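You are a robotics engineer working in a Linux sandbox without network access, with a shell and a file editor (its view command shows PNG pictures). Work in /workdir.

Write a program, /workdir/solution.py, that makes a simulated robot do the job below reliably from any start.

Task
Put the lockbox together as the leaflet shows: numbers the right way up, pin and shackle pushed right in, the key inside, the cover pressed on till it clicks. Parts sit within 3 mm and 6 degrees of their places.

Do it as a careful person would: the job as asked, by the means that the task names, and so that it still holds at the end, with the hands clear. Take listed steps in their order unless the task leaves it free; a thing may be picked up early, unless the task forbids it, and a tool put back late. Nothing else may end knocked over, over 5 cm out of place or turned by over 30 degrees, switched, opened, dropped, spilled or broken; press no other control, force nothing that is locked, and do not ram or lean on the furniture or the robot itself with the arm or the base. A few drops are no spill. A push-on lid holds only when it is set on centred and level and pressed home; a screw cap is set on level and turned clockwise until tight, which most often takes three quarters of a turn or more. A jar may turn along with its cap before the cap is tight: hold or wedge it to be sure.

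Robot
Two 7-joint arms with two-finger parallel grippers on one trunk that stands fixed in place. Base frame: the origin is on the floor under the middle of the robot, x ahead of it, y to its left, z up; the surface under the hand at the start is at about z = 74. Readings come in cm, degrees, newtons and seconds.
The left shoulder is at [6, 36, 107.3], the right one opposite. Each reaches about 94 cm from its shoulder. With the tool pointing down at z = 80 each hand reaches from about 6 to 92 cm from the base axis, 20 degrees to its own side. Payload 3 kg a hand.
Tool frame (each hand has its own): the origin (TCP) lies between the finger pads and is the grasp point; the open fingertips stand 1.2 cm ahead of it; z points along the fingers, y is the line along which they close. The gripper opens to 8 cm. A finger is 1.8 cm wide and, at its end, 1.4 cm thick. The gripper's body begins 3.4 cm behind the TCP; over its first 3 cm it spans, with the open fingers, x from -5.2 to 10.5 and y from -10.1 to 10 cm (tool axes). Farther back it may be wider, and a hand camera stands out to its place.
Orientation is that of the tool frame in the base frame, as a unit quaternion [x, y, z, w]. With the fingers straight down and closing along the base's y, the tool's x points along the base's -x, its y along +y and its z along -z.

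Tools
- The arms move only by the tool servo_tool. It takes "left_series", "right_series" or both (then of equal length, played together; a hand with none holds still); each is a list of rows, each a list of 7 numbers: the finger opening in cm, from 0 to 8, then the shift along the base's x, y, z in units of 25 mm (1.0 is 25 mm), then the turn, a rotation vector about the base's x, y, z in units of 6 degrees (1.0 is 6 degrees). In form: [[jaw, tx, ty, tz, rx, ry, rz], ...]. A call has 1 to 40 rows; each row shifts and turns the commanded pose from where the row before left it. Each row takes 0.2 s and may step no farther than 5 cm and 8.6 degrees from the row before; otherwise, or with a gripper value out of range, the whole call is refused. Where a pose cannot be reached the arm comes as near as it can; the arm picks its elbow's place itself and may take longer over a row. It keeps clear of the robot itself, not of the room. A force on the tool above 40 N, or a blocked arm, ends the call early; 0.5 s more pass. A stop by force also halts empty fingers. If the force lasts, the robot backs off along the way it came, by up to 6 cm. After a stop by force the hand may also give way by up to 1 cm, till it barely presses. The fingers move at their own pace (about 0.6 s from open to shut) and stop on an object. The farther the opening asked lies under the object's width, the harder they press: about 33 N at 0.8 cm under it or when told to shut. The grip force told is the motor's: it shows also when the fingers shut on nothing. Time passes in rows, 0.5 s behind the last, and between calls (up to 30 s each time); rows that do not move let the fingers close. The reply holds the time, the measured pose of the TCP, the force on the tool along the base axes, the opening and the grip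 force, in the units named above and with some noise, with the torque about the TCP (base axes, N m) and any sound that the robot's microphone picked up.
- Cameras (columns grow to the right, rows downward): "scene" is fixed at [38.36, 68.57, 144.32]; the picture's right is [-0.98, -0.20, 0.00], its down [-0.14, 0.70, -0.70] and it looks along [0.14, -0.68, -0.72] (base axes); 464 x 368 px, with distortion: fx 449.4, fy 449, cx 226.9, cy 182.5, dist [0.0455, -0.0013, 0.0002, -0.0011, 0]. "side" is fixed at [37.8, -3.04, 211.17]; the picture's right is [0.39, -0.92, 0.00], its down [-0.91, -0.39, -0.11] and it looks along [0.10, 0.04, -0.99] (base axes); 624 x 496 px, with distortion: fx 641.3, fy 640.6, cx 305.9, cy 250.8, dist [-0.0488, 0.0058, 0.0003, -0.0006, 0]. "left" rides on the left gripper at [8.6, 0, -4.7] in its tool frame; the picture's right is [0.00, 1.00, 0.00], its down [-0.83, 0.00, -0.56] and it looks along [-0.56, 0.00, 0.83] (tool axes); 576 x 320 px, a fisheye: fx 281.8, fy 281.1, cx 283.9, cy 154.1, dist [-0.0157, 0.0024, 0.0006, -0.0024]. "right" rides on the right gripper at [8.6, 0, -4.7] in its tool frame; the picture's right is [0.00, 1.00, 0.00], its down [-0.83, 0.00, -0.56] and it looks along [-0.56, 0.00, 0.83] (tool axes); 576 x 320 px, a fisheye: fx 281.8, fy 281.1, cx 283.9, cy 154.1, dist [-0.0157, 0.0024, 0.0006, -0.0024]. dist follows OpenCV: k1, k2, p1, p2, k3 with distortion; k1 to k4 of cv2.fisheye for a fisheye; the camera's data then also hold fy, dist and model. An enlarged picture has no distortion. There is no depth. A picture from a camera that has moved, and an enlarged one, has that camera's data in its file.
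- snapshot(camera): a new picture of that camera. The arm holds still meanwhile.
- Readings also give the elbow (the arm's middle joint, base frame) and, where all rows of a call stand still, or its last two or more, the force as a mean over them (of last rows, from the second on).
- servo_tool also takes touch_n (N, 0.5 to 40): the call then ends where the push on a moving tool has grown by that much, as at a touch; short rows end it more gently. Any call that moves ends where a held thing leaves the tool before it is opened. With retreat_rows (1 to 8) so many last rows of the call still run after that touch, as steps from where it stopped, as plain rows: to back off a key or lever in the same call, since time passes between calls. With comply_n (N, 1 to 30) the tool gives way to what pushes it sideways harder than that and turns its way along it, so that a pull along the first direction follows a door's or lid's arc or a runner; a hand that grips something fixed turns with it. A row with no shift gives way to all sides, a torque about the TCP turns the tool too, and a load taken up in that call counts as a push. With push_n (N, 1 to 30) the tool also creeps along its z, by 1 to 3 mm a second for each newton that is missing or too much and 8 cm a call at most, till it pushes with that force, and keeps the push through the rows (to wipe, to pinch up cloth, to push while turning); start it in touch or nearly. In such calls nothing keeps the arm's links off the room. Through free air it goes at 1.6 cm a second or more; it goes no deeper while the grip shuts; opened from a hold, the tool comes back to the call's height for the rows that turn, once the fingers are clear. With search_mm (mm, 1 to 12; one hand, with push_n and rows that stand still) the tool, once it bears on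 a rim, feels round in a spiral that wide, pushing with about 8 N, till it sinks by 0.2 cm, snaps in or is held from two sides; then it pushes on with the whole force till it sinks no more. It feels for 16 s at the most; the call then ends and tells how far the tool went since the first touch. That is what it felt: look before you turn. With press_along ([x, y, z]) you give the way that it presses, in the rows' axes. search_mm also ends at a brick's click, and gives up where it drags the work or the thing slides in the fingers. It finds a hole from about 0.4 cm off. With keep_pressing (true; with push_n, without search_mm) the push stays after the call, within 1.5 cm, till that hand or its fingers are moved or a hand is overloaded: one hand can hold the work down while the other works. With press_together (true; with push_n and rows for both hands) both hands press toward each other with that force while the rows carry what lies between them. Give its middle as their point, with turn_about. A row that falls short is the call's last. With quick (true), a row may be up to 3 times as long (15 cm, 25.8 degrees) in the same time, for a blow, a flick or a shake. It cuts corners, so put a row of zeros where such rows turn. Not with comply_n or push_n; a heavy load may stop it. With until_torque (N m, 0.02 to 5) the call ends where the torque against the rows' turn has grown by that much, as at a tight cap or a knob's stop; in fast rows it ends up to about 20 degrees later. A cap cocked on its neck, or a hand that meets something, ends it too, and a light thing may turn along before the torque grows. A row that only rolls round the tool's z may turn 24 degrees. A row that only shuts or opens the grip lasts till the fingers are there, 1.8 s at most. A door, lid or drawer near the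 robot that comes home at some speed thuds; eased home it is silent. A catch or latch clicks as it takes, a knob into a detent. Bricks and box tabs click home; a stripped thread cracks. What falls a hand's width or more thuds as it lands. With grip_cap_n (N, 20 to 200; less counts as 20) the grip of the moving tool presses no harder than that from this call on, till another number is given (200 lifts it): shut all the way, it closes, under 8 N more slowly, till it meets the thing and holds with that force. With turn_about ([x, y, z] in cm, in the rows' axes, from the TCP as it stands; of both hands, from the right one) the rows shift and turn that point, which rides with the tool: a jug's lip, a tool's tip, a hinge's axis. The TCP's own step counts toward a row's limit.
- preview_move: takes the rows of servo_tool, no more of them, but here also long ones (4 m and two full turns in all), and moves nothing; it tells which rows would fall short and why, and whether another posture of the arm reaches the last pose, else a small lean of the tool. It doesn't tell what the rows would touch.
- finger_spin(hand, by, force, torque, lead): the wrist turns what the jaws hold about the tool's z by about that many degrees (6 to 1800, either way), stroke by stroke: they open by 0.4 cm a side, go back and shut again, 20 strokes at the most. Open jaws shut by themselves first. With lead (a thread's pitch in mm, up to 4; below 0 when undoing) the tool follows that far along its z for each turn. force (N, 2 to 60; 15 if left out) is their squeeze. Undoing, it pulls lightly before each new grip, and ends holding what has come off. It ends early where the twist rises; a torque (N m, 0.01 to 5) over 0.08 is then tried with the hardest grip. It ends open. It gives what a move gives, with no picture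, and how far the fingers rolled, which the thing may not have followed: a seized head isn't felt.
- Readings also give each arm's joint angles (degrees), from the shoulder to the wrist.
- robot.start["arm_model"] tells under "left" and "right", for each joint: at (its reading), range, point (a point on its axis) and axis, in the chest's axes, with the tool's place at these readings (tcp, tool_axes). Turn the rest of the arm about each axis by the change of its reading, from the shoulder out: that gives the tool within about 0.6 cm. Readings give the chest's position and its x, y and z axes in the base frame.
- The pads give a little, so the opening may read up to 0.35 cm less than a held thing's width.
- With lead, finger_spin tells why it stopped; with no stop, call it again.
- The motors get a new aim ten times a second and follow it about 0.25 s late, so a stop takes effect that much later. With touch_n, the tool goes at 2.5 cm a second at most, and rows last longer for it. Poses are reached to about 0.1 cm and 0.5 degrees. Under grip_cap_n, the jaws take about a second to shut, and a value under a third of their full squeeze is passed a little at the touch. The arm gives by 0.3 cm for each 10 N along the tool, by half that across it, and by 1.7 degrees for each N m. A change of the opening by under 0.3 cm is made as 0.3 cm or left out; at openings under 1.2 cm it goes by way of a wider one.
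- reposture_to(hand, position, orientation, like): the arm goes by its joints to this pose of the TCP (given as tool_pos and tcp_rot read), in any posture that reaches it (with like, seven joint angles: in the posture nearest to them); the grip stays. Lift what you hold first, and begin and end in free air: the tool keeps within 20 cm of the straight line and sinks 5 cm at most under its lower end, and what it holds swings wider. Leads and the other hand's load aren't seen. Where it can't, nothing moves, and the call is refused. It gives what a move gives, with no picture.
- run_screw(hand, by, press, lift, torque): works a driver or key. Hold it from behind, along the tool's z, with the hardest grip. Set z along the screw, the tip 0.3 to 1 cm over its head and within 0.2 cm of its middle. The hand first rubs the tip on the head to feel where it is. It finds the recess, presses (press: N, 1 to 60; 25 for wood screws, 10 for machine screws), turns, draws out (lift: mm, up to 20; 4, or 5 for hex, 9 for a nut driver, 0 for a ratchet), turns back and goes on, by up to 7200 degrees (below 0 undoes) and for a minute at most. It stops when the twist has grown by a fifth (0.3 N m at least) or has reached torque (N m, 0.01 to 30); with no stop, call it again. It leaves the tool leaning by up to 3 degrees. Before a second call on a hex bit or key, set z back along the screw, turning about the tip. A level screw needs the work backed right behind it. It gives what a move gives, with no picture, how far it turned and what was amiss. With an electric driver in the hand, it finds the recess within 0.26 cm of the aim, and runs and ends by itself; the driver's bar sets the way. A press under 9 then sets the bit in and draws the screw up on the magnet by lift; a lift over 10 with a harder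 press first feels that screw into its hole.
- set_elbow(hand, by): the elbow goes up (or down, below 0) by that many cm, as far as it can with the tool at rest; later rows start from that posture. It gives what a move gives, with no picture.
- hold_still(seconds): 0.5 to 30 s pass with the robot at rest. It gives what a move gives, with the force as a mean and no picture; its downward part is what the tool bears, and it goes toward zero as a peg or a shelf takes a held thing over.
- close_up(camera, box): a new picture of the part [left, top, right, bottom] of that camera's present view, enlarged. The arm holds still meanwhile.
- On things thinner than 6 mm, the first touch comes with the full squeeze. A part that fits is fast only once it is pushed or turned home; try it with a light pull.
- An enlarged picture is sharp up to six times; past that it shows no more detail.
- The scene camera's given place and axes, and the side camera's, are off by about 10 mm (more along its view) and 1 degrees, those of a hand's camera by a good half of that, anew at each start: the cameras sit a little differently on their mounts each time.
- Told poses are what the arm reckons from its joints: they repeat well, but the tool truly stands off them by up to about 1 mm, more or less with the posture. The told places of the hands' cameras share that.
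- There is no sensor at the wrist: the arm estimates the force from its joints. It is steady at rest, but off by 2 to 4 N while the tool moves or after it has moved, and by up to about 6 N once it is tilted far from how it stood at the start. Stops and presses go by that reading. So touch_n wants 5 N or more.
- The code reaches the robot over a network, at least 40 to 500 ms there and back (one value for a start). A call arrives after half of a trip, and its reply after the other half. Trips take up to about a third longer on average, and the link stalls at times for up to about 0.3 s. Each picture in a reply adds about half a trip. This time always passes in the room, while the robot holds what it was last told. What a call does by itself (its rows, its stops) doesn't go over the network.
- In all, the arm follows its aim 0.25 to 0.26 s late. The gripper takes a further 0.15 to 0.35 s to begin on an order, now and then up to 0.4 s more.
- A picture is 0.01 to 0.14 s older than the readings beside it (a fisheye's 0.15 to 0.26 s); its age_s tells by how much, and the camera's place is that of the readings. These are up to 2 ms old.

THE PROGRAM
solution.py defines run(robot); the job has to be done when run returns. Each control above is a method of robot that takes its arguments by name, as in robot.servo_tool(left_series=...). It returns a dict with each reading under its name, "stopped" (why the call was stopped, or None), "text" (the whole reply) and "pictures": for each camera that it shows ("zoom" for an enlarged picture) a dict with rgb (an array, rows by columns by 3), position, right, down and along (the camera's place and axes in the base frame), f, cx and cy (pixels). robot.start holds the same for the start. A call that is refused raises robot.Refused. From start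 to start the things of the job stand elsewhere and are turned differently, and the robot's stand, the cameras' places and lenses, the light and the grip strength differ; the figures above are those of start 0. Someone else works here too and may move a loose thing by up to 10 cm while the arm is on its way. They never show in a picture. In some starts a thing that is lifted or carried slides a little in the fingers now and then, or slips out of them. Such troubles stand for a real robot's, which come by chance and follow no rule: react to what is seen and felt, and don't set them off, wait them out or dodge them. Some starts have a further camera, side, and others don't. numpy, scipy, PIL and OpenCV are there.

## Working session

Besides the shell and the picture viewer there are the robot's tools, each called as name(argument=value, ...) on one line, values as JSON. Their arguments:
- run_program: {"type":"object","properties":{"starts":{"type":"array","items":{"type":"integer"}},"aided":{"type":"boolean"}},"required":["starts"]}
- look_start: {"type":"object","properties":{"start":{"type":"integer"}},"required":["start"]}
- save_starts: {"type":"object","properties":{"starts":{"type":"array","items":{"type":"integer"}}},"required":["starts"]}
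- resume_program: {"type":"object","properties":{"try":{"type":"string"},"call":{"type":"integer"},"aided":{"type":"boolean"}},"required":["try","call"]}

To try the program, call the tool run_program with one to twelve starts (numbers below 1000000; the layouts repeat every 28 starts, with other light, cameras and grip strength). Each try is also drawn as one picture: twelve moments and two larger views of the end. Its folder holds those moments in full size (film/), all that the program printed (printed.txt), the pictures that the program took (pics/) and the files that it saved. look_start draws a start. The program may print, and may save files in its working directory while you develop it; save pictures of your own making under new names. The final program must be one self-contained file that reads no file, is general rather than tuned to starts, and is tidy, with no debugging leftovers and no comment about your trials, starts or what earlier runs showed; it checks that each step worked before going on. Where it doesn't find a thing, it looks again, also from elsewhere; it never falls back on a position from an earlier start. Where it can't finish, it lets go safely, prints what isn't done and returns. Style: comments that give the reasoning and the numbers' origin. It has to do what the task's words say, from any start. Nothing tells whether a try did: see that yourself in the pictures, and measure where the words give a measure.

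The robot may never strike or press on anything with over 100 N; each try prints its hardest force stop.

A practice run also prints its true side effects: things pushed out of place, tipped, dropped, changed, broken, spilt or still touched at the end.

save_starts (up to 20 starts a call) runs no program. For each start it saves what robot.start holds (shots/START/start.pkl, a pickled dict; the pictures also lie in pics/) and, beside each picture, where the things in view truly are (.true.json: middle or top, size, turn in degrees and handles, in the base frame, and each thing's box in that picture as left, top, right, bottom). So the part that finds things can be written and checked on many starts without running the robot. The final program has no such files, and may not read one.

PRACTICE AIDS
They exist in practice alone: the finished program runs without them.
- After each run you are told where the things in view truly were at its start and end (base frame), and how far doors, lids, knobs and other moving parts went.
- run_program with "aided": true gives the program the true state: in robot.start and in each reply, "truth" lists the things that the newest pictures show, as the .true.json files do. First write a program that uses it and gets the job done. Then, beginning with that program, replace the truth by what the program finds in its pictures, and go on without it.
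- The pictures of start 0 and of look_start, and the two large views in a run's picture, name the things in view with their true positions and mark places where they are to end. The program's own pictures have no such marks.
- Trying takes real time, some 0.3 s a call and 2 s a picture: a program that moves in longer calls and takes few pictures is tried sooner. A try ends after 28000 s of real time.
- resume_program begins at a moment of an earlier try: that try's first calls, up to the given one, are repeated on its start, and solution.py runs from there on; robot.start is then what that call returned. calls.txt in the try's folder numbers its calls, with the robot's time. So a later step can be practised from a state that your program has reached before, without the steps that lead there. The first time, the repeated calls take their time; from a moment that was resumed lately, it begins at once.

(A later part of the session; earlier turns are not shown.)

```bash
cd /workdir; cat src/40_arm.py; cat src/60_scene.py
```

```text
# ---------------------------------------------------------------------------
# One arm and its camera
# ---------------------------------------------------------------------------

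DOWN = turn(Y, 180)  # fingers down, closing along the base's y, camera on the robot's side
ROW_CM, ROW_DEGREES, MOST_ROWS = 2.5, 6.0, 40  # units and length of a servo_tool call


class Trouble(Exception):
    """A step did not go as it should."""


class Slip(Trouble):
    """A part has moved in the fingers or left them, which may happen anywhere."""


class NoWay(Trouble):
    """A hand can't get to a pose; it has not moved."""


def hand_pose(place, yaw, pitch=0.0):
    """Fingers down, turned by yaw; a positive pitch leans the wrist away from the camera's side."""
    return pose(place) @ turn(Z, yaw) @ turn(Y, pitch) @ DOWN


def lean_and_yaw(T):
    """Splits a tool's orientation into a lean from the vertical and a turn about it."""
    axis = np.cross(-Z, T[:3, 2])
    lean = unit(axis) * math.degrees(math.atan2(np.linalg.norm(axis), -T[2, 2]))
    return lean, yaw_of(turn(lean, -1) @ T @ DOWN)


class Arm:
    def __init__(self, robot, name):
        self.robot, self.name = robot, name
        self.side = 1 if name == "left" else -1
        start = robot.start
        self.shoulder = np.add(start["chest position"], start["arm_model"][name]["point"][0])
        self.lens = start["pictures"][name]
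        self.read(start)
        # The camera's pose on the tool: at first as it is told, which is some millimetres off.
        u, _, vt = np.linalg.svd(np.array([self.lens[axis] for axis in ("right", "down", "along")]).T)
        self.mount = self.told_mount = inverse(self.T) @ pose(self.lens["position"], u @ vt)
        self.calibrated = False
        self.jaw = float(np.clip(self.width, 0, 8))
        self.clicked = False  # whether catches were heard to snap while it moved
        self.standby = hand_pose((33, 46 * self.side, 104), 0)  # beside the work, out of the other arm's way

    def read(self, reply):
        mine = {key[len(self.name) + 1:]: v for key, v in reply.items() if key.startswith(self.name + "_")}
        self.T = pose(mine["tool_pos"], Rotation.from_quat(mine["tcp_rot"]).as_matrix())
        self.width, self.force, self.joints = mine["width"], np.array(mine["force"]), mine["joint angles"]
        self.reply = reply

    # --- moving

    def wind(self, T):
        """About where the last joint stands at a pose; it goes from -119 to 209 on this scale."""
        x, y = T[:2, 3] - self.shoulder[:2]
        return (self.side * (math.degrees(math.atan2(y, x)) - lean_and_yaw(T)[1]) + 135) % 360 - 135

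    def stretch(self, T):
        """Distance from the shoulder to the wrist, which lies 21 cm behind the TCP and 8.8 cm aside."""
        flange = T[:3, 3] - 21 * T[:3, 2] - self.shoulder
        return np.linalg.norm(flange - 8.8 * unit(flange - T[:3, 2] * (flange @ T[:3, 2])))

    def comfortable(self, T):
        # Upper arm and forearm are 71.9 cm long together, and the other arm takes up 24 cm round its shoulder.
        return (-107 < self.wind(T) < 197 and 24 < self.stretch(T) < 70.5
                and math.dist((T[:3, 3] - 21 * T[:3, 2])[:2], self.shoulder[:2] * (1, -1)) > 24)

    def path(self, A, B, step):
        """Poses along the straight way from A to B, turning the way that the last joint allows."""
        (lean_a, yaw_a), (lean_b, yaw_b) = lean_and_yaw(A), lean_and_yaw(B)
        rough = self.side * (self.wind(A) - self.wind(B))
        spin = (yaw_b - yaw_a - rough + 180) % 360 - 180 + rough
        count = max(1, math.ceil(gap(A, B)[0] / step),
                    math.ceil((abs(spin) + np.linalg.norm(lean_b - lean_a)) / min(8.0, 4 * step)))
        return [pose(A[:3, 3] + s * (B[:3, 3] - A[:3, 3])) @ turn(lean_a + s * (lean_b - lean_a))
                @ turn(Z, yaw_a + s * spin) @ DOWN for s in np.arange(1, count + 1) / count]

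    def through(self, goals, step):
        poses = [self.T]
        for goal in goals:
            poses += self.path(poses[-1], goal, step)
        return poses

    def rows(self, poses):
        return [[self.jaw, *((B[:3, 3] - A[:3, 3]) / ROW_CM).tolist(),
                 *(rotation_vector(B @ inverse(A)) / ROW_DEGREES).tolist()]
                for A, B in zip(poses, poses[1:])]

    def reaches(self, *goals):
        """Whether the robot expects to get through these poses, the other arm standing as it does."""
        poses = self.through(goals, 4.0)
        poses = poses[:-1:math.ceil(len(poses) / (MOST_ROWS - 1))] + poses[-1:]
        try:
            return "fall short" not in self.robot.preview_move(**{self.name + "_series": self.rows(poses)})["text"]
        except self.robot.Refused:
            return False

    def send(self, rows, **options):
        """Runs the rows and tells why they were stopped, if they were."""
        for first in range(0, len(rows), MOST_ROWS):
            series = {self.name + "_series": rows[first:first + MOST_ROWS]}
            self.read(self.robot.servo_tool(**series, **options))
            self.clicked |= "snap" in self.reply["text"]
            if self.lost():
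                raise Slip(f"the {self.name} hand has lost what it held")
            if self.reply["stopped"]:
                break
        return self.reply["stopped"]

    def lost(self):
        return "left the tool" in (self.reply.get("stopped") or "")

    def move(self, *goals, step=4.0, **options):
        # The still row at the end lets the arm catch up before it is read.
        return self.send(self.rows(self.through(goals, step) + [goals[-1]]), **options)

    def go(self, *goals, step=4.0):
        """Moves through free air and ends exactly at the last goal."""
        stopped = self.move(*goals, step=step)
        for _ in range(2):
            distance, angle = gap(self.T, goals[-1])
            if stopped or (distance < 0.05 and angle < 0.3):
                break
            stopped = self.move(goals[-1], step=min(step, 1.0))
        if stopped or gap(self.T, goals[-1])[0] > 0.5:
            raise Trouble(f"the {self.name} hand didn't get where it was sent ({stopped or 'out of reach'})")

    def twist(self):
        """Straight moves wind the first and the third joint up against each other, a little more each time."""
        return abs(self.joints[2])

    def unwind(self):
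        self.read(self.robot.reposture_to(
            hand=self.name, position=self.standby[:3, 3].tolist(), like=[0, -45, 0, 160, 0, 60, 0],
            orientation=Rotation.from_matrix(self.standby[:3, :3]).as_quat().tolist()))

    def set_jaw(self, width, **options):
        self.jaw = float(width)
        self.send(self.rows([self.T] * 3), **options)

    # --- looking

    def fingers(self):
        return [(self.T, *box) for box in finger_boxes(self.width)]

    def look(self, points):
        """An enlarged picture that shows these points, as far as the camera sees them."""
        seen = carry(inverse(self.T @ self.mount), points)
        off_axis = np.arctan2(np.linalg.norm(seen[:, :2], axis=1), seen[:, 2])
        pixels = unit(seen[:, :2]) * off_axis[:, None] * self.lens["f"] + (self.lens["cx"], self.lens["cy"])
        size = np.array(self.lens["rgb"].shape[1::-1])
        # An enlargement is sharp up to six times, so a smaller box gains nothing.
        half = np.clip(np.ptp(pixels, axis=0) / 2, size[0] / 12, 170)
        half = np.minimum(half, size / 2)
        middle = np.clip((pixels.min(0) + pixels.max(0)) / 2, half, size - half)
        return self.look_in(np.r_[middle - half, middle + half])

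    def look_in(self, box):
        reply = self.robot.close_up(camera=self.name, box=[int(v) for v in box])
        return View(reply["pictures"]["zoom"], self.T, self.mount)

    def calibrate(self):
        """Finds the camera's true place in the hand from the finger pads, seen at two openings."""
        views, models = [], []
        for width in (8.0, 2.5):
            self.set_jaw(width)
            for side in (1, -1):
                view = self.look(corners(self.T @ shift(0, side * (width / 2 + 0.6), 0), -np.ones(3), np.ones(3), 0.7))
                view.camera = self.told_mount
                views.append(view)
                models.append(pad_edges(self.width))
        # It is typically off by 0.3 cm across its view and by 0.8 along it; five times that is searched.
        moves = self.told_mount @ grid((1.5, 0.15), (1.5, 0.15), (4, 0.15), 0, 0, 0) @ inverse(self.told_mount)
        rough = search(models, np.eye(4), views, moves, blur=0.12).T
        pads = fit(models, rough, views, (1, 1, 1, 0.6, 0.6, 0.6), reach=0.15)
        pads = fit(models, pads.T, views, (1, 1, 1, 0.6, 0.6, 0.6), reach=0.05, prior=rough)
        if pads.score > 0.6:  # the true place gives over 0.85, a wrong one under 0.4
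            self.mount, self.calibrated = inverse(pads.T) @ self.told_mount, True

    def aimed(self, target, distance, yaw, pitch=0.0):
        """The tool's pose that has the target in the middle of the picture."""
        T = hand_pose((0, 0, 0), yaw, pitch)
        return pose(target - carry(T @ self.mount, Z * distance)) @ T


# ---------------------------------------------------------------------------
# The table: what lies where, and where there is room
# ---------------------------------------------------------------------------

CELL, MAP_CORNER, MAP_SHAPE = 0.25, np.array([10.0, -70.0]), (440, 560)
WOOD_HEIGHT = 2.4  # of the highest block
LEAST_SCORE = 0.25  # of a candidate in an overview; true parts reach 0.3 to 0.9


def cells(points):
    index = np.clip(((points[..., :2] - MAP_CORNER) / CELL).astype(int), 0, np.subtract(MAP_SHAPE, 1))
    return index[..., 0], index[..., 1]


def footprint(T, low, high, margin=0.0):
    """The cells under a posed box."""
    outline = cv2.convexHull(np.int32(np.c_[cells(corners(T, low, high, margin))[::-1]]))
    return cv2.fillConvexPoly(np.zeros(MAP_SHAPE, np.uint8), outline, 1) > 0


def disc(radius):
    return cv2.getStructuringElement(cv2.MORPH_ELLIPSE, (2 * round(radius / CELL) + 1,) * 2)


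@functools.cache
def body_points(part, spacing):
    """The cover counts as plate, handle and what hangs under it, the leaflet as a wedge."""
    if part is LEAFLET:
        points = level_grid(np.arange(-22, 22, spacing), np.arange(-0.7, 20, spacing), 0.0).reshape(-1, 3)
        points[:, 2] = np.minimum((points[:, 1] + 0.8) * math.tan(math.radians(LEAFLET_SLOPE)), 27.5)
        return points
    if part is COVER:
        return skin([(part.low, (3.9, 7.2, 0.35)), ((-1.7, -3.3, 0), (1.7, -2.0, 1.55))], spacing)
    return skin([(part.low, part.high)], spacing)


def best_apart(candidates, count):
    """The best of some poses with scores, but no two in one place."""
    best = []
    for candidate in sorted(candidates, key=lambda candidate: -candidate[1]):
        if len(best) < count and all(gap(candidate[0], other[0])[0] > 1.6 for other in best):
            best.append(candidate)
    return best


class Thing:
    """A part where it is. Its rest is None once it has been put into the case."""

    def __init__(self, part, rest, T):
        self.part, self.rest, self.T = part, rest, T
        self.read = rest is not WHEEL_STANDING  # only a close look tells which way up a wheel's digits are

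    def box(self):
        return self.T, self.part.low, self.part.high

    @property
    def flat(self):
        return self.part is WHEEL and abs(self.T[2, 0]) > 0.7

    @property
    def table_rest(self):
        return WHEEL_FLAT if self.flat else ON_TABLE[self.part]


class Scene:
    def __init__(self, views, leaflet, edge, table):
        self.table, self.things = table, []
        self.overviews = [Overview(view, table) for view in views]
        self.fixed = np.full(MAP_SHAPE, -np.inf)
        places = level_grid(*(low + CELL * (np.arange(n) + 0.5) for low, n in zip(MAP_CORNER, MAP_SHAPE)), table)
        self.top = carry(inverse(edge), places)[..., 0] > 0.5
        if leaflet is not None:
            self.stamp(self.fixed, LEAFLET, leaflet)
        for overview in self.overviews:
            view = overview.view
            under = view.on_level(np.moveaxis(np.indices(view.rgb.shape[:2])[::-1], 0, -1), table)
            overview.untaken &= self.top[cells(under)] & (abs(under[..., 1]) < 56)
            if leaflet is not None:
                overview.untaken &= ~silhouette(view, leaflet @ turn(X, LEAFLET_SLOPE), (-21.5, 0, -0.3), (21.5, 31, 0))
        self.bare = self.top & np.any([o.at(~o.tints["dark"] & ~o.tints["wood"], places) for o in self.overviews], 0)
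        # From wherever it is seen, a point inside a block is covered by wood, something dark or the shackle's thin rod.
        inside = places + 0.9 * Z
        wood = np.any([o.at(o.tints["wood"] & o.untaken, inside) for o in self.overviews], 0)
        for o in self.overviews:
            wood &= ~ndimage.binary_opening(o.at(~o.tints["wood"] & ~o.tints["dark"], inside), disc(0.5))
        self.wood = cv2.morphologyEx(np.uint8(wood), cv2.MORPH_CLOSE, disc(0.75)) > 0

    # --- finding

    def find(self, rests, count, doubted, least=LEAST_SCORE, lost_at=None):
        """Adds the best candidates for a part. Those at doubted places have failed a closer look,
        while one that has fallen from a hand is likely to lie within 8 cm of there."""
        found, heights = [], self.heights()
        for rest in rests if count > 0 else ():
            candidates = [candidate for overview in self.overviews for candidate in overview.candidates(rest)]
            if rest.part is COVER:
                # It is looked for level, and then fits only faintly if it leans.
                tilted = (self.tilted_cover(T) for T, _ in best_apart(candidates, 4))
                candidates = [candidate for candidate in tilted if candidate.score > 1.6 * least]
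            for T, score in candidates:
                score *= 0.6 ** sum(how is rest and gap(T, where)[0] < 1.5 for how, where in doubted)
                if lost_at is not None and math.dist(T[:2, 3], lost_at[:2, 3]) < 8:
                    score /= 0.6
                if score > least:
                    found.append((T, score * 0.6 ** self.unlikely(rest, T, heights), rest))
        for T, _, rest in best_apart(found, count):
            self.add(Thing(rest.part, rest, T))

    def unlikely(self, rest, T, heights):
        if rest.part is WHEEL:
            # The slots in the wooden holder and the borders of dark things look much like wheels.
            return int(heights[cells(T[:3, 3])] > self.table)
        if rest is SHACKLE_ON_EDGE:
            return 2  # half a shackle is far more easily seen in something else than a whole one
        return int(rest.part in (PIN, SHACKLE) and rest.propped != (self.wood_round(T) > 0.6))

    def tilted_cover(self, T):
        ends = corners(T, COVER.low, COVER.high)
        nearest = sorted(self.overviews, key=lambda o: (-o.at(o.usable, ends).sum(), gap(o.view.camera, T)[0]))
        views, hands = [o.view for o in nearest[:2]], nearest[0].hand + nearest[1].hand
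        found = Fit(T, 0.0)
        for _ in range(2):
            # A steep cover is too far from level to be reached in one fit.
            if found.score < 0.7:
                found = best_fit([found, *(measure_cover(found.T @ turn(Z, yaw), views, hands) for yaw in (0, 180))])
        return found

    def wood_round(self, T):
        """The share of wood on a circle round a place."""
        return self.wood[cells(T[:3, 3] + 1.4 * ring(0, 1, 16).points[:, [1, 2, 0]])].mean()

    def add(self, thing):
        self.things.append(thing)
        for overview in self.overviews:
            overview.untaken &= ~silhouette(overview.view, *thing.box(), 0.3)
        if not thing.rest or (thing.part in (PIN, KEY, CASE) and not thing.rest.propped):
            # Brass and red pass for wood.
            self.wood &= ~footprint(*thing.box(), 1.0 if thing.T[2, 3] > self.table + 2 else 0.6)
        if thing.part is not COVER:
            self.bare |= footprint(*thing.box(), 1.0) & self.top

    def of(self, part):
        return [thing for thing in self.things if thing.part is part and thing.rest]

    @property
    def case(self):
        return next(iter(self.of(CASE)), None)

    def along_with(self, thing):
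        """A thing and all that moves when it does."""
        return [thing] + [other for other in self.things if thing.part is CASE and not other.rest]

    def put(self, thing, T):
        move = T @ inverse(thing.T)
        for other in self.along_with(thing):
            other.T = move @ other.T

    def covered(self, thing, without):
        """Whether the cover lies on a thing."""
        inner = carry(thing.T, 0.8 * body_points(thing.part, 0.5))
        return any(footprint(*cover.box())[cells(inner)].any() and cover.T[2, 3] > thing.T[2, 3]
                   for cover in self.of(COVER) if cover is not thing and cover not in without)

    def bears(self, C, step):
        """Whether a case at C stays wholly on the table if a step's push takes it 2 cm along."""
        return step.way is None or self.top[cells(corners(C @ pose(-2 * unit(step.way)), CASE.low, CASE.high))].all()

    def on_table(self, T, rest):
        return shift(T[0, 3], T[1, 3], self.table) @ turn(Z, yaw_of(T @ inverse(rest.lift))) @ rest.lift

    # --- room

    def stamp(self, heights, part, T):
        points = carry(T, body_points(part, 0.15))
        np.maximum.at(heights, cells(points), points[:, 2])

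    def heights(self, without=(), margin=0.25, unpropped=None):
        """How high everything stands, widened by a margin, were some things and one's support away."""
        wood = np.where(self.wood, self.table + WOOD_HEIGHT, -np.inf)
        if unpropped and unpropped.rest.propped:
            # The pin's head stands out over the holder's edge; the other two lie on top of their blocks.
            low = (3.0, *PIN.low[1:]) if unpropped.part is PIN else unpropped.part.low
            support = footprint(unpropped.T, low, unpropped.part.high, 0.3 if unpropped.part is COVER else 2.5)
            wood[support & self.wood] = self.under_shackle(unpropped.T) if unpropped.part is SHACKLE else -np.inf
        heights = np.maximum(self.fixed, wood)
        for thing in self.things:
            if thing not in without:
                self.stamp(heights, thing.part, thing.T)
        return np.maximum(cv2.dilate(heights + margin, disc(margin)), self.table - 0.05)

    def under_shackle(self, T):
        """Its block ends below the rod wherever that passes over it; 0.5 cm is allowed for the fit's errors."""
        rod = carry(T, bent_rod(0, 50 * Z).points)
        over = ndimage.binary_erosion(self.wood, disc(0.5))[cells(rod)]
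        return rod[over, 2].min(initial=rod[:, 2].max()) - SHACKLE.high[2] - 0.5

    def detours(self, carried, start, end):
        """Ways by two spots on which a load passes over fewer things than on the straight way, the best first."""
        def near(mask, reach):
            return ndimage.distance_transform_edt(~mask) * CELL < reach

        radius = np.linalg.norm(carried[0].part.high[:2])
        risk = 1 + 5 * near(self.heights(carried) > self.table, radius + 1.5) + 30 * near(~self.top, radius + 2)
        if self.case not in carried:
            # What falls into the case is the hardest to get back.
            risk += 60 * near(footprint(*self.case.box()), min(radius, 2.0) - 0.2)
        spots = np.r_[[start, end], level_grid(range(27, 72, 4), range(-40, 41, 4), start[2]).reshape(-1, 3)]
        ways = spots[None] - spots[:, None]
        legs = np.linalg.norm(ways[..., :2], axis=-1) * np.mean(
            [risk[cells(spots[:, None] + share * ways)] for share in np.linspace(0.02, 0.98, 30)], 0)
        cost = legs[0][:, None] + legs + legs[1][None]
        best = np.unravel_index(np.argsort(cost, axis=None)[:200], cost.shape)
        return [spots[[i, j]] for i, j in zip(*best) if cost[i, j] < legs[0, 1] - 3]

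    def room(self, heights):
        """For each cell, how far the table is bare all round; below 0, how far it is to the bare table."""
        free = self.bare & ~self.wood & (heights < self.table)
        return (ndimage.distance_transform_edt(free) - ndimage.distance_transform_edt(~free)) * CELL


def clears(points, heights):
    return bool((points[:, 2] > heights[cells(points)]).all())
```

```bash
cd /workdir; cat src/10_geom.py src/30_parts.py; cat stress6.py; cat resume.py; cat dbg.py
```

```text
"""Puts the lockbox together in the leaflet's order: three number wheels, pin, shackle, key, cover.

The hands' cameras are calibrated on their own finger pads, and the table's height is felt. Wide pictures
then give a map of the table, and a planner picks one move at a time: an arm and a grip that get a part
into the case, or else a move that makes this possible. Each part is measured from close by before it is
taken, and again in the fingers, by fitting its edges to an enlarged picture. It is lowered or pushed in by
feel, and a step counts only once the part is seen in its place. Whatever goes wrong, the hand puts down
what it holds and the table is mapped anew.
"""

import contextlib
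import functools
import itertools
import math
from collections import Counter, namedtuple
from dataclasses import dataclass, field, replace

import cv2
import numpy as np
from scipy import ndimage
from scipy.spatial.transform import Rotation

# ---------------------------------------------------------------------------
# Poses: 4 x 4 matrices, cm and degrees
# ---------------------------------------------------------------------------

X, Y, Z = np.eye(3)


def unit(v):
    v = np.asarray(v, float)
    return v / np.maximum(np.linalg.norm(v, axis=-1, keepdims=True), 1e-12)


def pose(place=(0, 0, 0), axes=np.eye(3)):
    T = np.eye(4)
    T[:3, :3], T[:3, 3] = axes, place
    return T


def shift(x, y, z):
    return pose((x, y, z))


def turn(axis, degrees=1.0):
    return pose(axes=Rotation.from_rotvec(np.asarray(axis, float) * degrees, degrees=True).as_matrix())


def inverse(T):
    return pose(-T[:3, :3].T @ T[:3, 3], T[:3, :3].T)


def carry(T, points):
    return np.asarray(points, float) @ T[:3, :3].T + T[:3, 3]


def rotation_vector(T):
    return Rotation.from_matrix(T[:3, :3]).as_rotvec(degrees=True)


def as_pose(six):
    """Pose from a shift (cm) and a rotation vector (degrees)."""
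    return pose(six[:3]) @ turn(six[3:])


def as_six(T):
    return np.r_[T[:3, 3], rotation_vector(T)]


def yaw_of(T):
    return math.degrees(math.atan2(T[1, 0], T[0, 0]))


def gap(A, B):
    """Distance and angle between two poses."""
    return np.linalg.norm(A[:3, 3] - B[:3, 3]), np.linalg.norm(rotation_vector(inverse(A) @ B))


def between(A, B, share):
    """The pose that lies this share of the straight way from A to B."""
    return pose(A[:3, 3] + share * (B[:3, 3] - A[:3, 3]),
                (turn(rotation_vector(B @ inverse(A)), share) @ A)[:3, :3])


def raised(T, by):
    return shift(0, 0, by) @ T


# ---------------------------------------------------------------------------
# The parts' shapes (cm), measured in enlarged pictures. In the finished box all their frames
# lie as the case's does: x toward the pin's head, y toward the shackle, z up.
# ---------------------------------------------------------------------------

@dataclass(frozen=True, eq=False)
class Part:
    name: str
    edges: object  # eye -> Edges, both in the part's frame
    channel: str  # the picture in which it is dark
    low: tuple  # two corners of the box round it
    high: tuple
    seen: float = 0.45  # least share of its edges that a close look has to find


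AXLE = np.array([0.0, 0.2, -0.89])  # on the line of the pin; the case's origin is the middle of its top
CRADLES = (-1.8, 0.0, 1.8)
LEAFLET_SLOPE = 60.0
LEG = 2.21  # the shackle's legs and their holes lie this far from the middle


# The case's side walls, and the walls across it round key pocket, wheel compartment and slot.
WALLS = [*(((x0, -7.2, -3.8), (x1, 7.2, 0)) for x0, x1 in ((-3.9, -3.29), (3.29, 3.9))),
         *(((-3.9, y0, -3.8), (3.9, y1, 0)) for y0, y1 in ((-7.2, -6.7), (-3.51, -3.0), (3.4, 3.93), (5.2, 7.2)))]


def case_edges(eye, against=lambda outline: outline):
    """The outline (without the feet), and the rims of key pocket, wheel compartment and slot."""
    return join(against(box_outline((-3.9, -7.2, -3.63), (3.9, 7.2, 0), eye)), opening(-3.2, 3.2, -6.7, -3.51, 0),
                opening(-3.29, 3.29, -3.0, 3.4, 0), opening(-3.29, 3.29, 3.93, 5.2, 0))


def wheel_edges(eye):
    """The white band's borders, and the black faces' outlines."""
    near = np.sign(eye[0])
    found = []
    for side in (1, -1):
        border = ring(side * 0.49, 1.595, 60)
        # Seen at a flat angle, the band hides the far black face and meets the background itself.
        black = (side == near) | (facing(border, eye) > 0.5)
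        found.append(select(border._replace(inward=black[:, None] * side * X), facing(border, eye) > 0.2))
    front, back = ring(near * 0.595, 1.545, 60), ring(-near * 0.595, 1.545, 60)
    axial = abs(unit(eye)[0])
    if axial > 0.9:  # the band then stands out beyond the face
        front = ring(near * 0.49, 1.595, 60)
    if axial > 0.1:
        found.append(select(front, facing(front, eye) < (0.25 if axial > 0.6 else -0.15)))
    return join(*found, select(back, facing(back, eye) > 0.5))


def pin_edges(eye):
    found = [rod_outline(np.linspace(-4.0, 2.3, 25)[:, None] * X, X, 0.233, eye),
             rod_outline(np.linspace(3.2, 4.35, 8)[:, None] * X, X, 0.62, eye),
             Edges(np.tile(-4.48 * X, (3, 1)), np.tile(unit(np.cross(X, eye)), (3, 1)), np.tile(X, (3, 1)))]
    for x, side in ((3.07, -1), (4.54, 1)):
        rim = ring(x, 0.62, 32)
        outline = facing(rim, eye) * np.sign(side * (x - eye[0])) > 0.2
        found.append(select(rim._replace(inward=rim.inward * 0 - side * X), outline))
    return join(*found)


def bent_rod(radius, eye, dark=1.0):
    """The shackle's bow, and its legs down to their necks."""
    angle = np.radians(np.linspace(10, 170, 24))[:, None]
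    out = np.cos(angle) * X + np.sin(angle) * Y
    legs = [rod_outline(x * X + np.linspace(-3.4, 1.4, 20)[:, None] * Y, Y, radius, eye, dark) for x in (LEG, -LEG)]
    return join(rod_outline(1.54 * Y + LEG * out, np.cross(Z, out), radius, eye, dark), *legs)


def shackle_edges(eye):
    """The rod, with the neck and the knob at each of its ends."""
    found = [bent_rod(0.39, eye)]
    for x in (LEG, -LEG):
        found.append(rod_outline(x * X + np.linspace(-4.1, -3.87, 3)[:, None] * Y, Y, 0.25, eye))
        knob = np.array([x, -4.36, 0])
        sight = unit(eye - knob)
        ahead = unit(sight * sight[1] - Y)
        angle = np.radians(np.linspace(-90, 90, 13))[:, None]
        out = np.cos(angle) * ahead + np.sin(angle) * np.cross(ahead, sight)
        found.append(Edges(knob + 0.39 * out, np.cross(sight, out), -out))
    return join(*found)


def gleam_edges(eye, half_width=0.17):
    """The bright line along the top of the shackle, and the bright spots on its knobs."""
    spot = placed(turn(Y, 90), ring(0, half_width, 10))
    knobs = [placed(shift(x, -4.36, 0), spot._replace(inward=-spot.inward)) for x in (LEG, -LEG)]
    return placed(shift(0, 0, 0.1), join(bent_rod(half_width, eye, -1.0), *knobs))


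def shiny_edges(eye):
    """Steel mirrors what is round it, so either side of its outline may be the darker."""
    return either_way(shackle_edges(eye))


def knob_edges(eye):
    """In the dark of the case's slot, the shackle's necks and knobs are bright."""
    outline = shackle_edges(eye)
    return select(outline._replace(inward=-outline.inward), outline.points[:, 1] < -3.5)


def leg_edges(eye):
    outline = shackle_edges(eye)
    return select(outline, outline.points[:, 1] < 1.6)


def bow_edges(eye):
    outline = shackle_edges(eye)
    return select(outline, outline.points[:, 1] > 0.5)


def key_edges(eye):
    """The red head, a square with round corners and 0.86 cm high under its bevels, and the blade."""
    found = []
    for quarter in range(4):
        side = join(line((1.26, -0.65, 0), (1.26, 0.65, 0), -X, 0.15),
                    placed(shift(0.65, 0.65, 0) @ turn(Y, -90), select(ring(0, 0.61, 16), slice(13, 16))))
        found.append(placed(shift(-1.56, 0, 0) @ turn(Z, 90 * quarter), side))
    head = join(*found)
    head = select(head, (head.points[:, 0] < -0.4) | (abs(head.points[:, 1]) > 0.5))
    head = head._replace(points=head.points - 0.43 * np.sign(facing(head, eye))[:, None] * Z)
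    return join(head, line((0.3, -0.45, 0), (2.3, -0.45, 0), Y, 0.12), line((0.3, 0.35, 0), (2.3, 0.35, 0), -Y))


def letter_edges(eye):
    """The straight strokes of the word KEYS on the cover."""
    return join(*(line((*a, 0.35), (*b, 0.35), inward, 0.11) for a, b, inward in (
        ((-2.14, -5.82), (-2.14, -4.65), -X), ((-0.96, -5.82), (-0.96, -4.65), -X),
        ((-0.96, -5.82), (-0.04, -5.82), -Y), ((-0.96, -4.65), (-0.04, -4.65), Y),
        ((0.44, -5.82), (0.44, -5.35), -X), ((0.75, -5.82), (0.75, -5.35), X))))


def plate_edges(eye):
    """The cover's plate and its three windows."""
    top = 0.35
    found = [box_outline((-3.89, -7.2, 0), (3.89, 7.2, top), eye)]
    for x in CRADLES:
        # Of a window's wall that the eye sees, it is the lower edge that stands out.
        for side in (1, -1):
            wall = x + side * 0.76
            z = top * (side * (eye[0] - wall) > 0)
            found.append(line((wall, -1.34, z), (wall, 1.73, z), side * X))
        z = top * (eye[1] > 1.73)
        found.append(line((x - 0.76, 1.73, z), (x + 0.76, 1.73, z), Y))
    return join(*found)


def cover_edges(eye):
    """Where the plate mirrors the sun, it is brighter than what is round it."""
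    return join(either_way(plate_edges(eye)), letter_edges(eye))


def leaflet_edges(eye):
    """The leaflet's lower edge and its three darkest drawings; the origin is under the middle of that edge."""
    found = [line((-21, 0.5, 0), (21, 0.5, 0), -Y, 1.5)]
    for drawing in (((-19.5, 18.6), (-12.1, 16.4), (-10.6, 19.1), (-10.6, 20.6), (-17.3, 22.6), (-19.6, 20)),
                    ((0.6, 6.5), (6.5, 4.9), (7.9, 7.3), (7.8, 9), (2.6, 10.3), (0.6, 8.4)),
                    ((10.5, 5.6), (16.9, 5.6), (16.9, 9.1), (10.5, 9.1))):
        outline = np.c_[drawing, np.zeros(len(drawing))]
        found += [line(a, b, np.cross(Z, b - a), 0.8) for a, b in zip(outline, np.roll(outline, -1, 0))]
    return placed(turn(X, LEAFLET_SLOPE), join(*found))


CASE = Part("case", case_edges, "slate", (-3.9, -7.2, -3.8), (3.9, 7.2, 0))
WHEEL = Part("wheel", wheel_edges, "grey", (-0.6, -1.55, -1.55), (0.6, 1.55, 1.55))
PIN = Part("pin", pin_edges, "brass", (-4.55, -0.65, -0.65), (4.55, 0.65, 0.65))
SHACKLE = Part("shackle", shiny_edges, "grey", (-2.65, -4.75, -0.4), (2.65, 4.15, 0.4))
KEY = Part("key", key_edges, "warm", (-2.8, -1.3, -0.5), (2.8, 1.3, 0.5))
COVER = Part("cover", cover_edges, "slate", (-3.9, -7.2, -1.5), (3.9, 7.2, 1.55))
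LEAFLET = Part("leaflet", leaflet_edges, "grey", (-21, 0, 0), (21, 19.5, 26.5))

LETTERS = replace(COVER, edges=letter_edges)
DARK_COVER = replace(COVER, edges=lambda eye: join(plate_edges(eye), letter_edges(eye)))  # from afar
# Steel has little colour of its own. It shows by its gleam, by the shade round it, or against wood.
GLEAM, SHADE = replace(SHACKLE, edges=gleam_edges), replace(SHACKLE, edges=functools.partial(bent_rod, 0.58))
STEEL = replace(SHACKLE, edges=shackle_edges, channel="steel")
SHINING = replace(SHACKLE, edges=lambda eye: join(shiny_edges(eye), gleam_edges(eye, 0.25)))  # from close by


def corners(T, low, high, margin=0.0):
    ends = np.array([np.subtract(low, margin), np.add(high, margin)])
    return carry(T, [ends[index, range(3)] for index in np.ndindex(2, 2, 2)])


def pad_edges(width):
    """The black finger pads' edges on the camera's side, in the tool's frame."""
    found = []
    for side in (1, -1):
        def corner(x, y, z):
            return x, side * (width / 2 + y), z
        found += [line(corner(0.93, 0.2, 0.957), corner(0.93, 0.935, 0.957), -Z, 0.06),
                  line(corner(0.93, 0.935, 0.957), corner(0.93, 0.935, -0.595), -side * Y, 0.1),
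                  line(corner(0.93, 0.805, -0.595), corner(-0.76, 0.805, -0.595), -side * Y, 0.1),
                  line(corner(-0.76, 0.805, -0.595), corner(-0.76, 0.2, -0.595), X, 0.06)]
    return lambda eye: join(*found)


TIP = 1.24  # the fingertips touch things this far ahead of the TCP
# The hand's body, its camera, the box at its back and the wrist, in the tool's frame.
HAND_BOXES = (((-3.1, -10.1, -10), (3.1, 10.1, -3.4)), ((3, -1.6, -9), (10.6, 1.6, -4.4)),
              ((-5.3, -3, -8.2), (-3, 3, -4.6)), ((-4.6, -4.6, -22), (4.6, 4.6, -10)))


def finger_boxes(width):
    """Both fingers at an opening: 1.8 by 1.45 cm at the end, and thicker toward the hand."""
    return [((-half, min(ys), back), (half, max(ys), front))
            for half, thick, back, front in ((0.9, 1.45, -0.6, TIP), (1.0, 2.0, -1.8, -0.6), (1.1, 2.7, -3.4, -1.8))
            for ys in (np.array([width / 2, width / 2 + thick]) * side for side in (1, -1))]


def skin(boxes, spacing):
    """Points all over the faces of some boxes."""
    points = []
    for low, high in boxes:
        axes = [np.linspace(a, b, 2 + int((b - a) / spacing)) for a, b in zip(low, high)]
        for k in range(3):
            faces = axes[:k] + [axes[k][[0, -1]]] + axes[k + 1:]
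            points.append(np.stack(np.meshgrid(*faces), -1).reshape(-1, 3))
    return np.concatenate(points)


HAND_POINTS = skin(HAND_BOXES, 1.4)


@functools.cache
def finger_points(width):
    return skin(finger_boxes(width), 0.6)

# ===== stress prelude: repeated drops of one part by a block =====
SPARTS=['pin','wheel','key','cover'];NDROP=2
class _Got(Exception): pass
def _stress(job):
    for name in SPARTS: _one(job,name)
def _one(job,SPART):
    BLOCKS={'pin':['shackle block','wheel holder'],'wheel':['shackle block','wheel holder','cover rest block']}.get(SPART,['cover rest block'])
    rng=np.random.default_rng(int(sum(job.robot.start['pictures']['scene']['rgb'][50,50:90,1].astype(int)))+len(SPART))
    for t in job.robot.start.get('truth') or (): _TRUTH[t['name']]=t
    part={p.name:p for p in (KEY,PIN,SHACKLE,WHEEL,COVER)}[SPART]
    steps=[s for s in STEPS if s.part is part]
    Job.todo=lambda s:steps
    Job.review=lambda s,*a:None
    def install(s,step,move):
        s.take(move);raise _Got()
    Job.install=install
    Planner.site_cost=lambda s,C,p:0
    Planner.fitters=lambda s,step,C:[(a,g) for a in s.arms for g in GRIPS[step.part] if g.cost<(3.5 if step.part is PIN else 1.5)]
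    out=[];_ST['at']=None
    for k in range(NDROP+1):
        n0=job.surveys;job.searches.clear();job.doubted=[];job.mishaps=[];ok=False
        try: _work(job)
        except _Got: ok=True
        out.append('%s%d'%('ok' if ok else 'FAIL',job.surveys-n0));_p('STRESS result',out[-1])
        if not ok or k==NDROP: break
        _ST['wheels']=[w.T for w in job.scene.of(WHEEL) if w is not job.move.thing]
        m=job.move;heights=job.scene.heights([m.thing],0.3);goal=None
        for _ in range(2000):
            b=_TRUTH.get(rng.choice(BLOCKS))
            if not b: continue
            h=np.array(b['size'][:2])/2;p=rng.uniform(-1,1,2)*h;i=rng.integers(2);p[i]=rng.choice([-1,1])*(h[i]+rng.uniform(-1.5,2.5))
            c=carry(pose(b['centre'])@turn(Z,b['yaw']),[*p,0])
            if c[0]>b['centre'][0]+2.5 and b['name']=='shackle block': continue
            T=shift(c[0],c[1],job.table+4.5-part.low[2])@turn(Z,rng.uniform(0,360))
            lean=rng.choice([0,0,-12,-24]);H=T@job.G;H=pose(H[:3,3])@turn(Y,lean)@pose(-H[:3,3])@H
            if any(np.linalg.norm(c[:2]-t.T[:2,3])<(10 if t.part in(CASE,COVER) else 5) for t in job.scene.things if t is not m.thing): continue
            if has_room(m.arm,H,8.0,heights) and clears(carry(H@inverse(job.G),body_points(part,.5)),heights):
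                try: job.travel(m.arm,H);goal=H;break
                except NoWay: pass
                except Trouble as e: _p('STRESS',e);goal=False;break
        if goal is None: _p('STRESS no place');break
        if goal is not False:
            job.lost[part]=m.arm.T@inverse(job.G);job.move=None;m.arm.set_jaw(8 if part is SHACKLE else m.grip.width+2.5);m.arm.go(raised(m.arm.T,4));_p('STRESS dropped',c,yaw_of(goal));_ST['at']=c
            job.parting=[(m.arm, np.clip(m.arm.T[0, 3], 36, 70), m.arm.T[1, 3], 25)]
    if job.move:
        try: job.withdraw()
        except Trouble: pass
    _print('STRESS',SPART,*out)
_work=Job.work
_nm=Planner.next_move
def _next(s):
    ws=s.scene.of(WHEEL)
    if s.steps[0].part is not WHEEL or _ST['at'] is None: return _nm(s)
    new=[w for w in ws if all(gap(w.T,T)[0]>2 for T in _ST['wheels'])];of=s.scene.of
    s.scene.of=lambda p:new if p is WHEEL else of(p)
    try: return _nm(s)
    finally: del s.scene.of
Planner.next_move=_next
Job.work=_stress

# ===== resume prelude =====
RES=('076_start266',4,['case','wheel','pin','shackle'])
_init0=Job.__init__
def _init(job,robot):
    run,done,handled=RES
    robot.start=_pk.load(open('/workdir/shots/%s/start.pkl'%run.split('start')[1],'rb'))
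    _init0(job,robot);r=robot.hold_still(seconds=.5)
    for l in open('/workdir/runs/%s/dbg.txt'%run):
        if ' cal ' in l:
            a=job.arms[l.split()[3]=='right'];a.mount=a.told_mount@as_pose(np.array(l.split('[')[2].split(']')[0].split(),float));a.calibrated=True
        if 's table ' in l: job.table,job.felt=float(l.split()[3]),True
    for a in job.arms: a.read(r);a.jaw=min(8,max(0,a.width))
    job.done=STEPS[:done];job.handled={p for p in (CASE,WHEEL,PIN,SHACKLE,KEY,COVER) if p.name in handled}
Job.__init__=_init


# ===== development hooks =====
import pickle as _pk, time as _tm, traceback as _tb
np.set_printoptions(suppress=True,precision=2,linewidth=220)
MOST_MOVES=30;DROPS=[]
_TRUTH={};_LOG=[];_J=[];_ST={'n':0,'job':None,'pic':0}
class _Robot:
    def __init__(s,r): s._r=r;s.start=r.start;s.Refused=r.Refused
    def __getattr__(s,k):
        f=getattr(s._r,k)
        def g(**kw):
            job=_ST['job'];key=[q for q in kw if q.endswith('_series')]
            if k=='servo_tool' and job and job.move and _ST.get('rows') is not None:
                rows=kw[key[0]];n=_ST['rows']
                if n<len(rows):
                    _ST['rows']=None
                    if n: f(**{**kw,key[0]:rows[:n]});_ST['n']+=1
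                    _ST['n']+=1;r=dict(f(**{key[0]:[[min(8,job.move.grip.width+1)]+[0]*6]*2}));r['stopped']='injected: the held thing left the tool'
                    _p('   stop INJECTED at',r[key[0][:-7]+'_tool_pos']);return r
                _ST['rows']-=len(rows)
            _ST['n']+=1;r=f(**kw)
            if k=='close_up': _ST['pic']+=1
            for t in r.get('truth') or (): _TRUTH[t['name']]=t
            if k=='servo_tool':
                h=[l for l in r['text'].split('\n') if l.startswith('heard')]
                if r['stopped'] or h: _p('   stop',(r['stopped'] or '')[:260 if '40 N' in (r['stopped'] or '') else 90],h)
            if k=='servo_tool' and 'short' in r['text']: _p('   short',r['text'][:160].replace('\n',' '))
            if 'clock' in r: _ST['t']=r['clock']
            if k=='servo_tool':
                h='left' if 'left_series' in kw else 'right';_J.append((_ST['n'],h,r[h+'_tool_pos'],r[h+'_joint angles']))
            if k=='preview_move' and 'fall short' in r['text']: _p('   preview',r['text'][:200].replace('\n',' '))
            return r
        return g
def _p(*a):
  with open('dbg.txt','a') as f: print('[%d] %.0fs'%(_ST['n'],_ST.get('t',0)),*a,file=f)
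_print=print
def print(*a,file=None):
    if file is None: _p('!!',*a);_print(*[str(x)[:70] if 'Traceback' not in str(x) else str(x)[-600:] for x in a])
    else: _print(*a,file=file)
def _note(name,view,items,screens=()):
    im=view.rgb[:,:,::-1].copy()
    for k,(m,T) in enumerate(items):
        for q in trace(m,T,view,screens).pixels:
            if abs(q).max()<5000: cv2.circle(im,tuple(np.round(q*16).astype(int)),10,[(0,0,255),(0,255,0),(255,255,0)][k%3],-1,cv2.LINE_AA,4)
    cv2.putText(im,'%d %s'%(_ST['n'],name),(4,16),0,.55,(0,255,255),1)
    cv2.imwrite('n%03d_%s.jpg'%(_ST['n'],name.split()[0]),im,[1,80])
_look_in=Arm.look_in
def _li(s,box):
    v=_look_in(s,box);v.no=_ST['pic'];v.corr=(s.T,s.mount);return v
Arm.look_in=_li
def _rec(kind,view,**kw): _LOG.append(dict(kind=kind,no=view.no,call=_ST['n'],corr=view.corr,**kw))
_measure,_mc,_mh,_ms,_mf=measure,measure_tilted,measure_held,measure_slide,measure_fallen
def measure(part,T,view,radius,angle,screens=(),spread=FLAT):
    f=_measure(part,T,view,radius,angle,screens,spread);_p('  measure',part.name,'%.2f'%f.score,as_six(inverse(T)@f.T)[[0,1,2,5]])
    _note('%s %.2f'%(part.name,f.score),view,[(part.edges,f.T)],screens);_rec('measure',view,part=part.name,T=T,out=f.T,score=f.score,screens=screens);return f
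def measure_tilted(part,T,views,screens=()):
    f=_mc(part,T,views,screens)
    if len(views)==1:
        _p('  measure cover %.2f'%f.score,as_six(inverse(T)@f.T));_note('cover %.2f'%f.score,views[0],[(COVER.edges,f.T)],screens);_rec('cover',views[0],T=T,out=f.T,score=f.score,screens=screens)
    return f
def measure_fallen(part,T,views,screens):
    f=_mf(part,T,views,screens);_p('  FALLEN',part.name,'%.2f'%f.score,len(views),f.T[:3,3],np.degrees(np.arcsin(f.T[2,:2])).round(),'off',(f.T-T)[:3,3])
    _note('fallen %.2f'%f.score,views[-1],[(part.edges,f.T)],screens)
    _LOG.append(dict(kind='fallen',call=_ST['n'],views=[(v.no,v.corr) for v in views],part=part.name,T=T,out=f.T,score=f.score,screens=screens));return f
def measure_held(part,T,view,screens):
    f=_mh(part,T,view,screens);_p('  held',part.name,'%.2f'%f.score,as_six(inverse(view.tool)@f.T@inverse(T)@view.tool))
    _note('held %.2f'%f.score,view,[(part.edges,f.T)],screens);_rec('held',view,part=part.name,T=T,out=f.T,score=f.score,screens=screens);return f
def measure_slide(T,view,way,distances,screens):
    part=CASE;f=_ms(T,view,way,distances,screens);_p('  slide %.2f'%f.score,'%.2f'%((f.T-T)[:3,3]@way))
    _note('slide %.2f'%f.score,view,[(part.edges,f.T)],screens);_rec('slide',view,T=T,out=f.T,score=f.score,screens=screens,way=way);return f
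def _wrap(cls,name,after=None,before=None):
    f=getattr(cls,name)
    def g(s,*a,**k):
        if before: before(s,*a,**k)
        r=f(s,*a,**k)
        if after: after(s,r,*a,**k)
        return r
    setattr(cls,name,g)
def _desc(m):
    return 'none' if not m else '%s at %s %d, %s arm, cost %.1f (grip %d lean %d) %s'%(m.thing.part.name,m.thing.T[:2,3].round(1),yaw_of(m.thing.T),m.arm.name,m.cost,m.grip.cost,np.linalg.norm(lean_and_yaw(m.thing.T@m.grip.G)[0]),'' if m.place is None else '-> %s %d'%(m.place[:2,3],yaw_of(m.place)))
_wrap(Planner,'next_move',lambda s,r:_p('PLAN',s.steps[0].name,':',_desc(r)))
_fit=fit
def fit(*a,**k):
    r=_fit(*a,**k);_ST['fit']=r.score;return r
_wrap(Arm,'calibrate',lambda s,r:_p('cal',s.name,'%.2f'%_ST.get('fit',0),as_six(inverse(s.told_mount)@s.mount)))
_wrap(Job,'feel_table',lambda s,r,a:_p('table %.3f'%s.table,a.force))
def _map(job,*a):
    sc=job.scene;_p('SURVEY',*['%s(%.1f %.1f %d)'%(t.part.name,*t.T[:2,3],yaw_of(t.T)) for t in sc.things if t.rest])
    h=sc.heights();im=np.zeros(MAP_SHAPE+(3,),np.uint8);im[sc.bare]=(200,200,200);k=h>job.table
    im[k]=cv2.applyColorMap(np.uint8(np.clip((h-74)*30,0,255)),cv2.COLORMAP_JET)[k];cv2.imwrite('map%03d.png'%_ST['n'],np.ascontiguousarray(im[::-1,::-1]))
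    _LOG.append(dict(kind='survey',call=_ST['n'],views=[(o.view.no,o.view.corr) for o in sc.overviews],table=job.table,done=[STEPS.index(s) for s in job.done],things=[(t.part.name,t.T) for t in sc.things]))
_wrap(Job,'survey',_map)
_wrap(Job,'take',lambda s,r,m:_p('  taken, width',m.arm.width))
_wrap(Job,"lower",lambda s,r,arm,goal,*a,**k:_p('  lowered',(arm.T-goal)[:3,3],arm.force,'rows left',_ST.get('rows')))
_wrap(Job,'slide_home',lambda s,r,arm,step:_p('  slide_home',r,as_six(inverse(step.at(s.scene.case.T))@arm.T@inverse(s.G)),arm.force))
_du=digits_upright
def digits_upright(view,W):
    r=_du(view,W);abs(r)>.15 and _p('  digits %.2f'%r);return r
_fic=find_in_case
def find_in_case(step,C,views,screens):
    r=_fic(step,C,views,screens);_rec('review',views[-1],step=STEPS.index(step),C=C,out=r,screens=screens,camera=views[-1].camera)
    _p('  review',step.name,r[1],'' if r[0] is None else as_six(inverse(step.at(C))@r[0]))
    _note('review',views[-1],[(step.part.edges,step.at(C) if r[0] is None else r[0])],screens)
    return r
_wrap(Job,'review',lambda s,r,*a:_p('REVIEW done:',len(s.done)))
_wrap(Arm,'unwind',lambda s,r:_p('  unwound',s.name,s.joints))
_wrap(Job,'press_on',lambda s,r,arm,home:_p('  press_on',r,(arm.T-home)[:3,3],arm.force))
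_wrap(Job,'__init__',lambda s,r,*a:_ST.update(job=s))
_wrap(Job,'take',None,lambda s,m:_arm_drop(m))
def _arm_drop(m):
    _ST['rows']=None
    for k,(name,rows) in enumerate(DROPS):
        if name==m.thing.part.name: _ST['rows']=rows;del DROPS[k];break
_run=run
def run(robot):
    t=_tm.time()
    try: _run(_Robot(robot))
    except Exception: print(_tb.format_exc())
    _pk.dump(_LOG,open('log.pkl','wb'));_pk.dump(_J,open('joints.pkl','wb'));_p('real %.0fs pics %d'%(_tm.time()-t,_ST['pic']))
```

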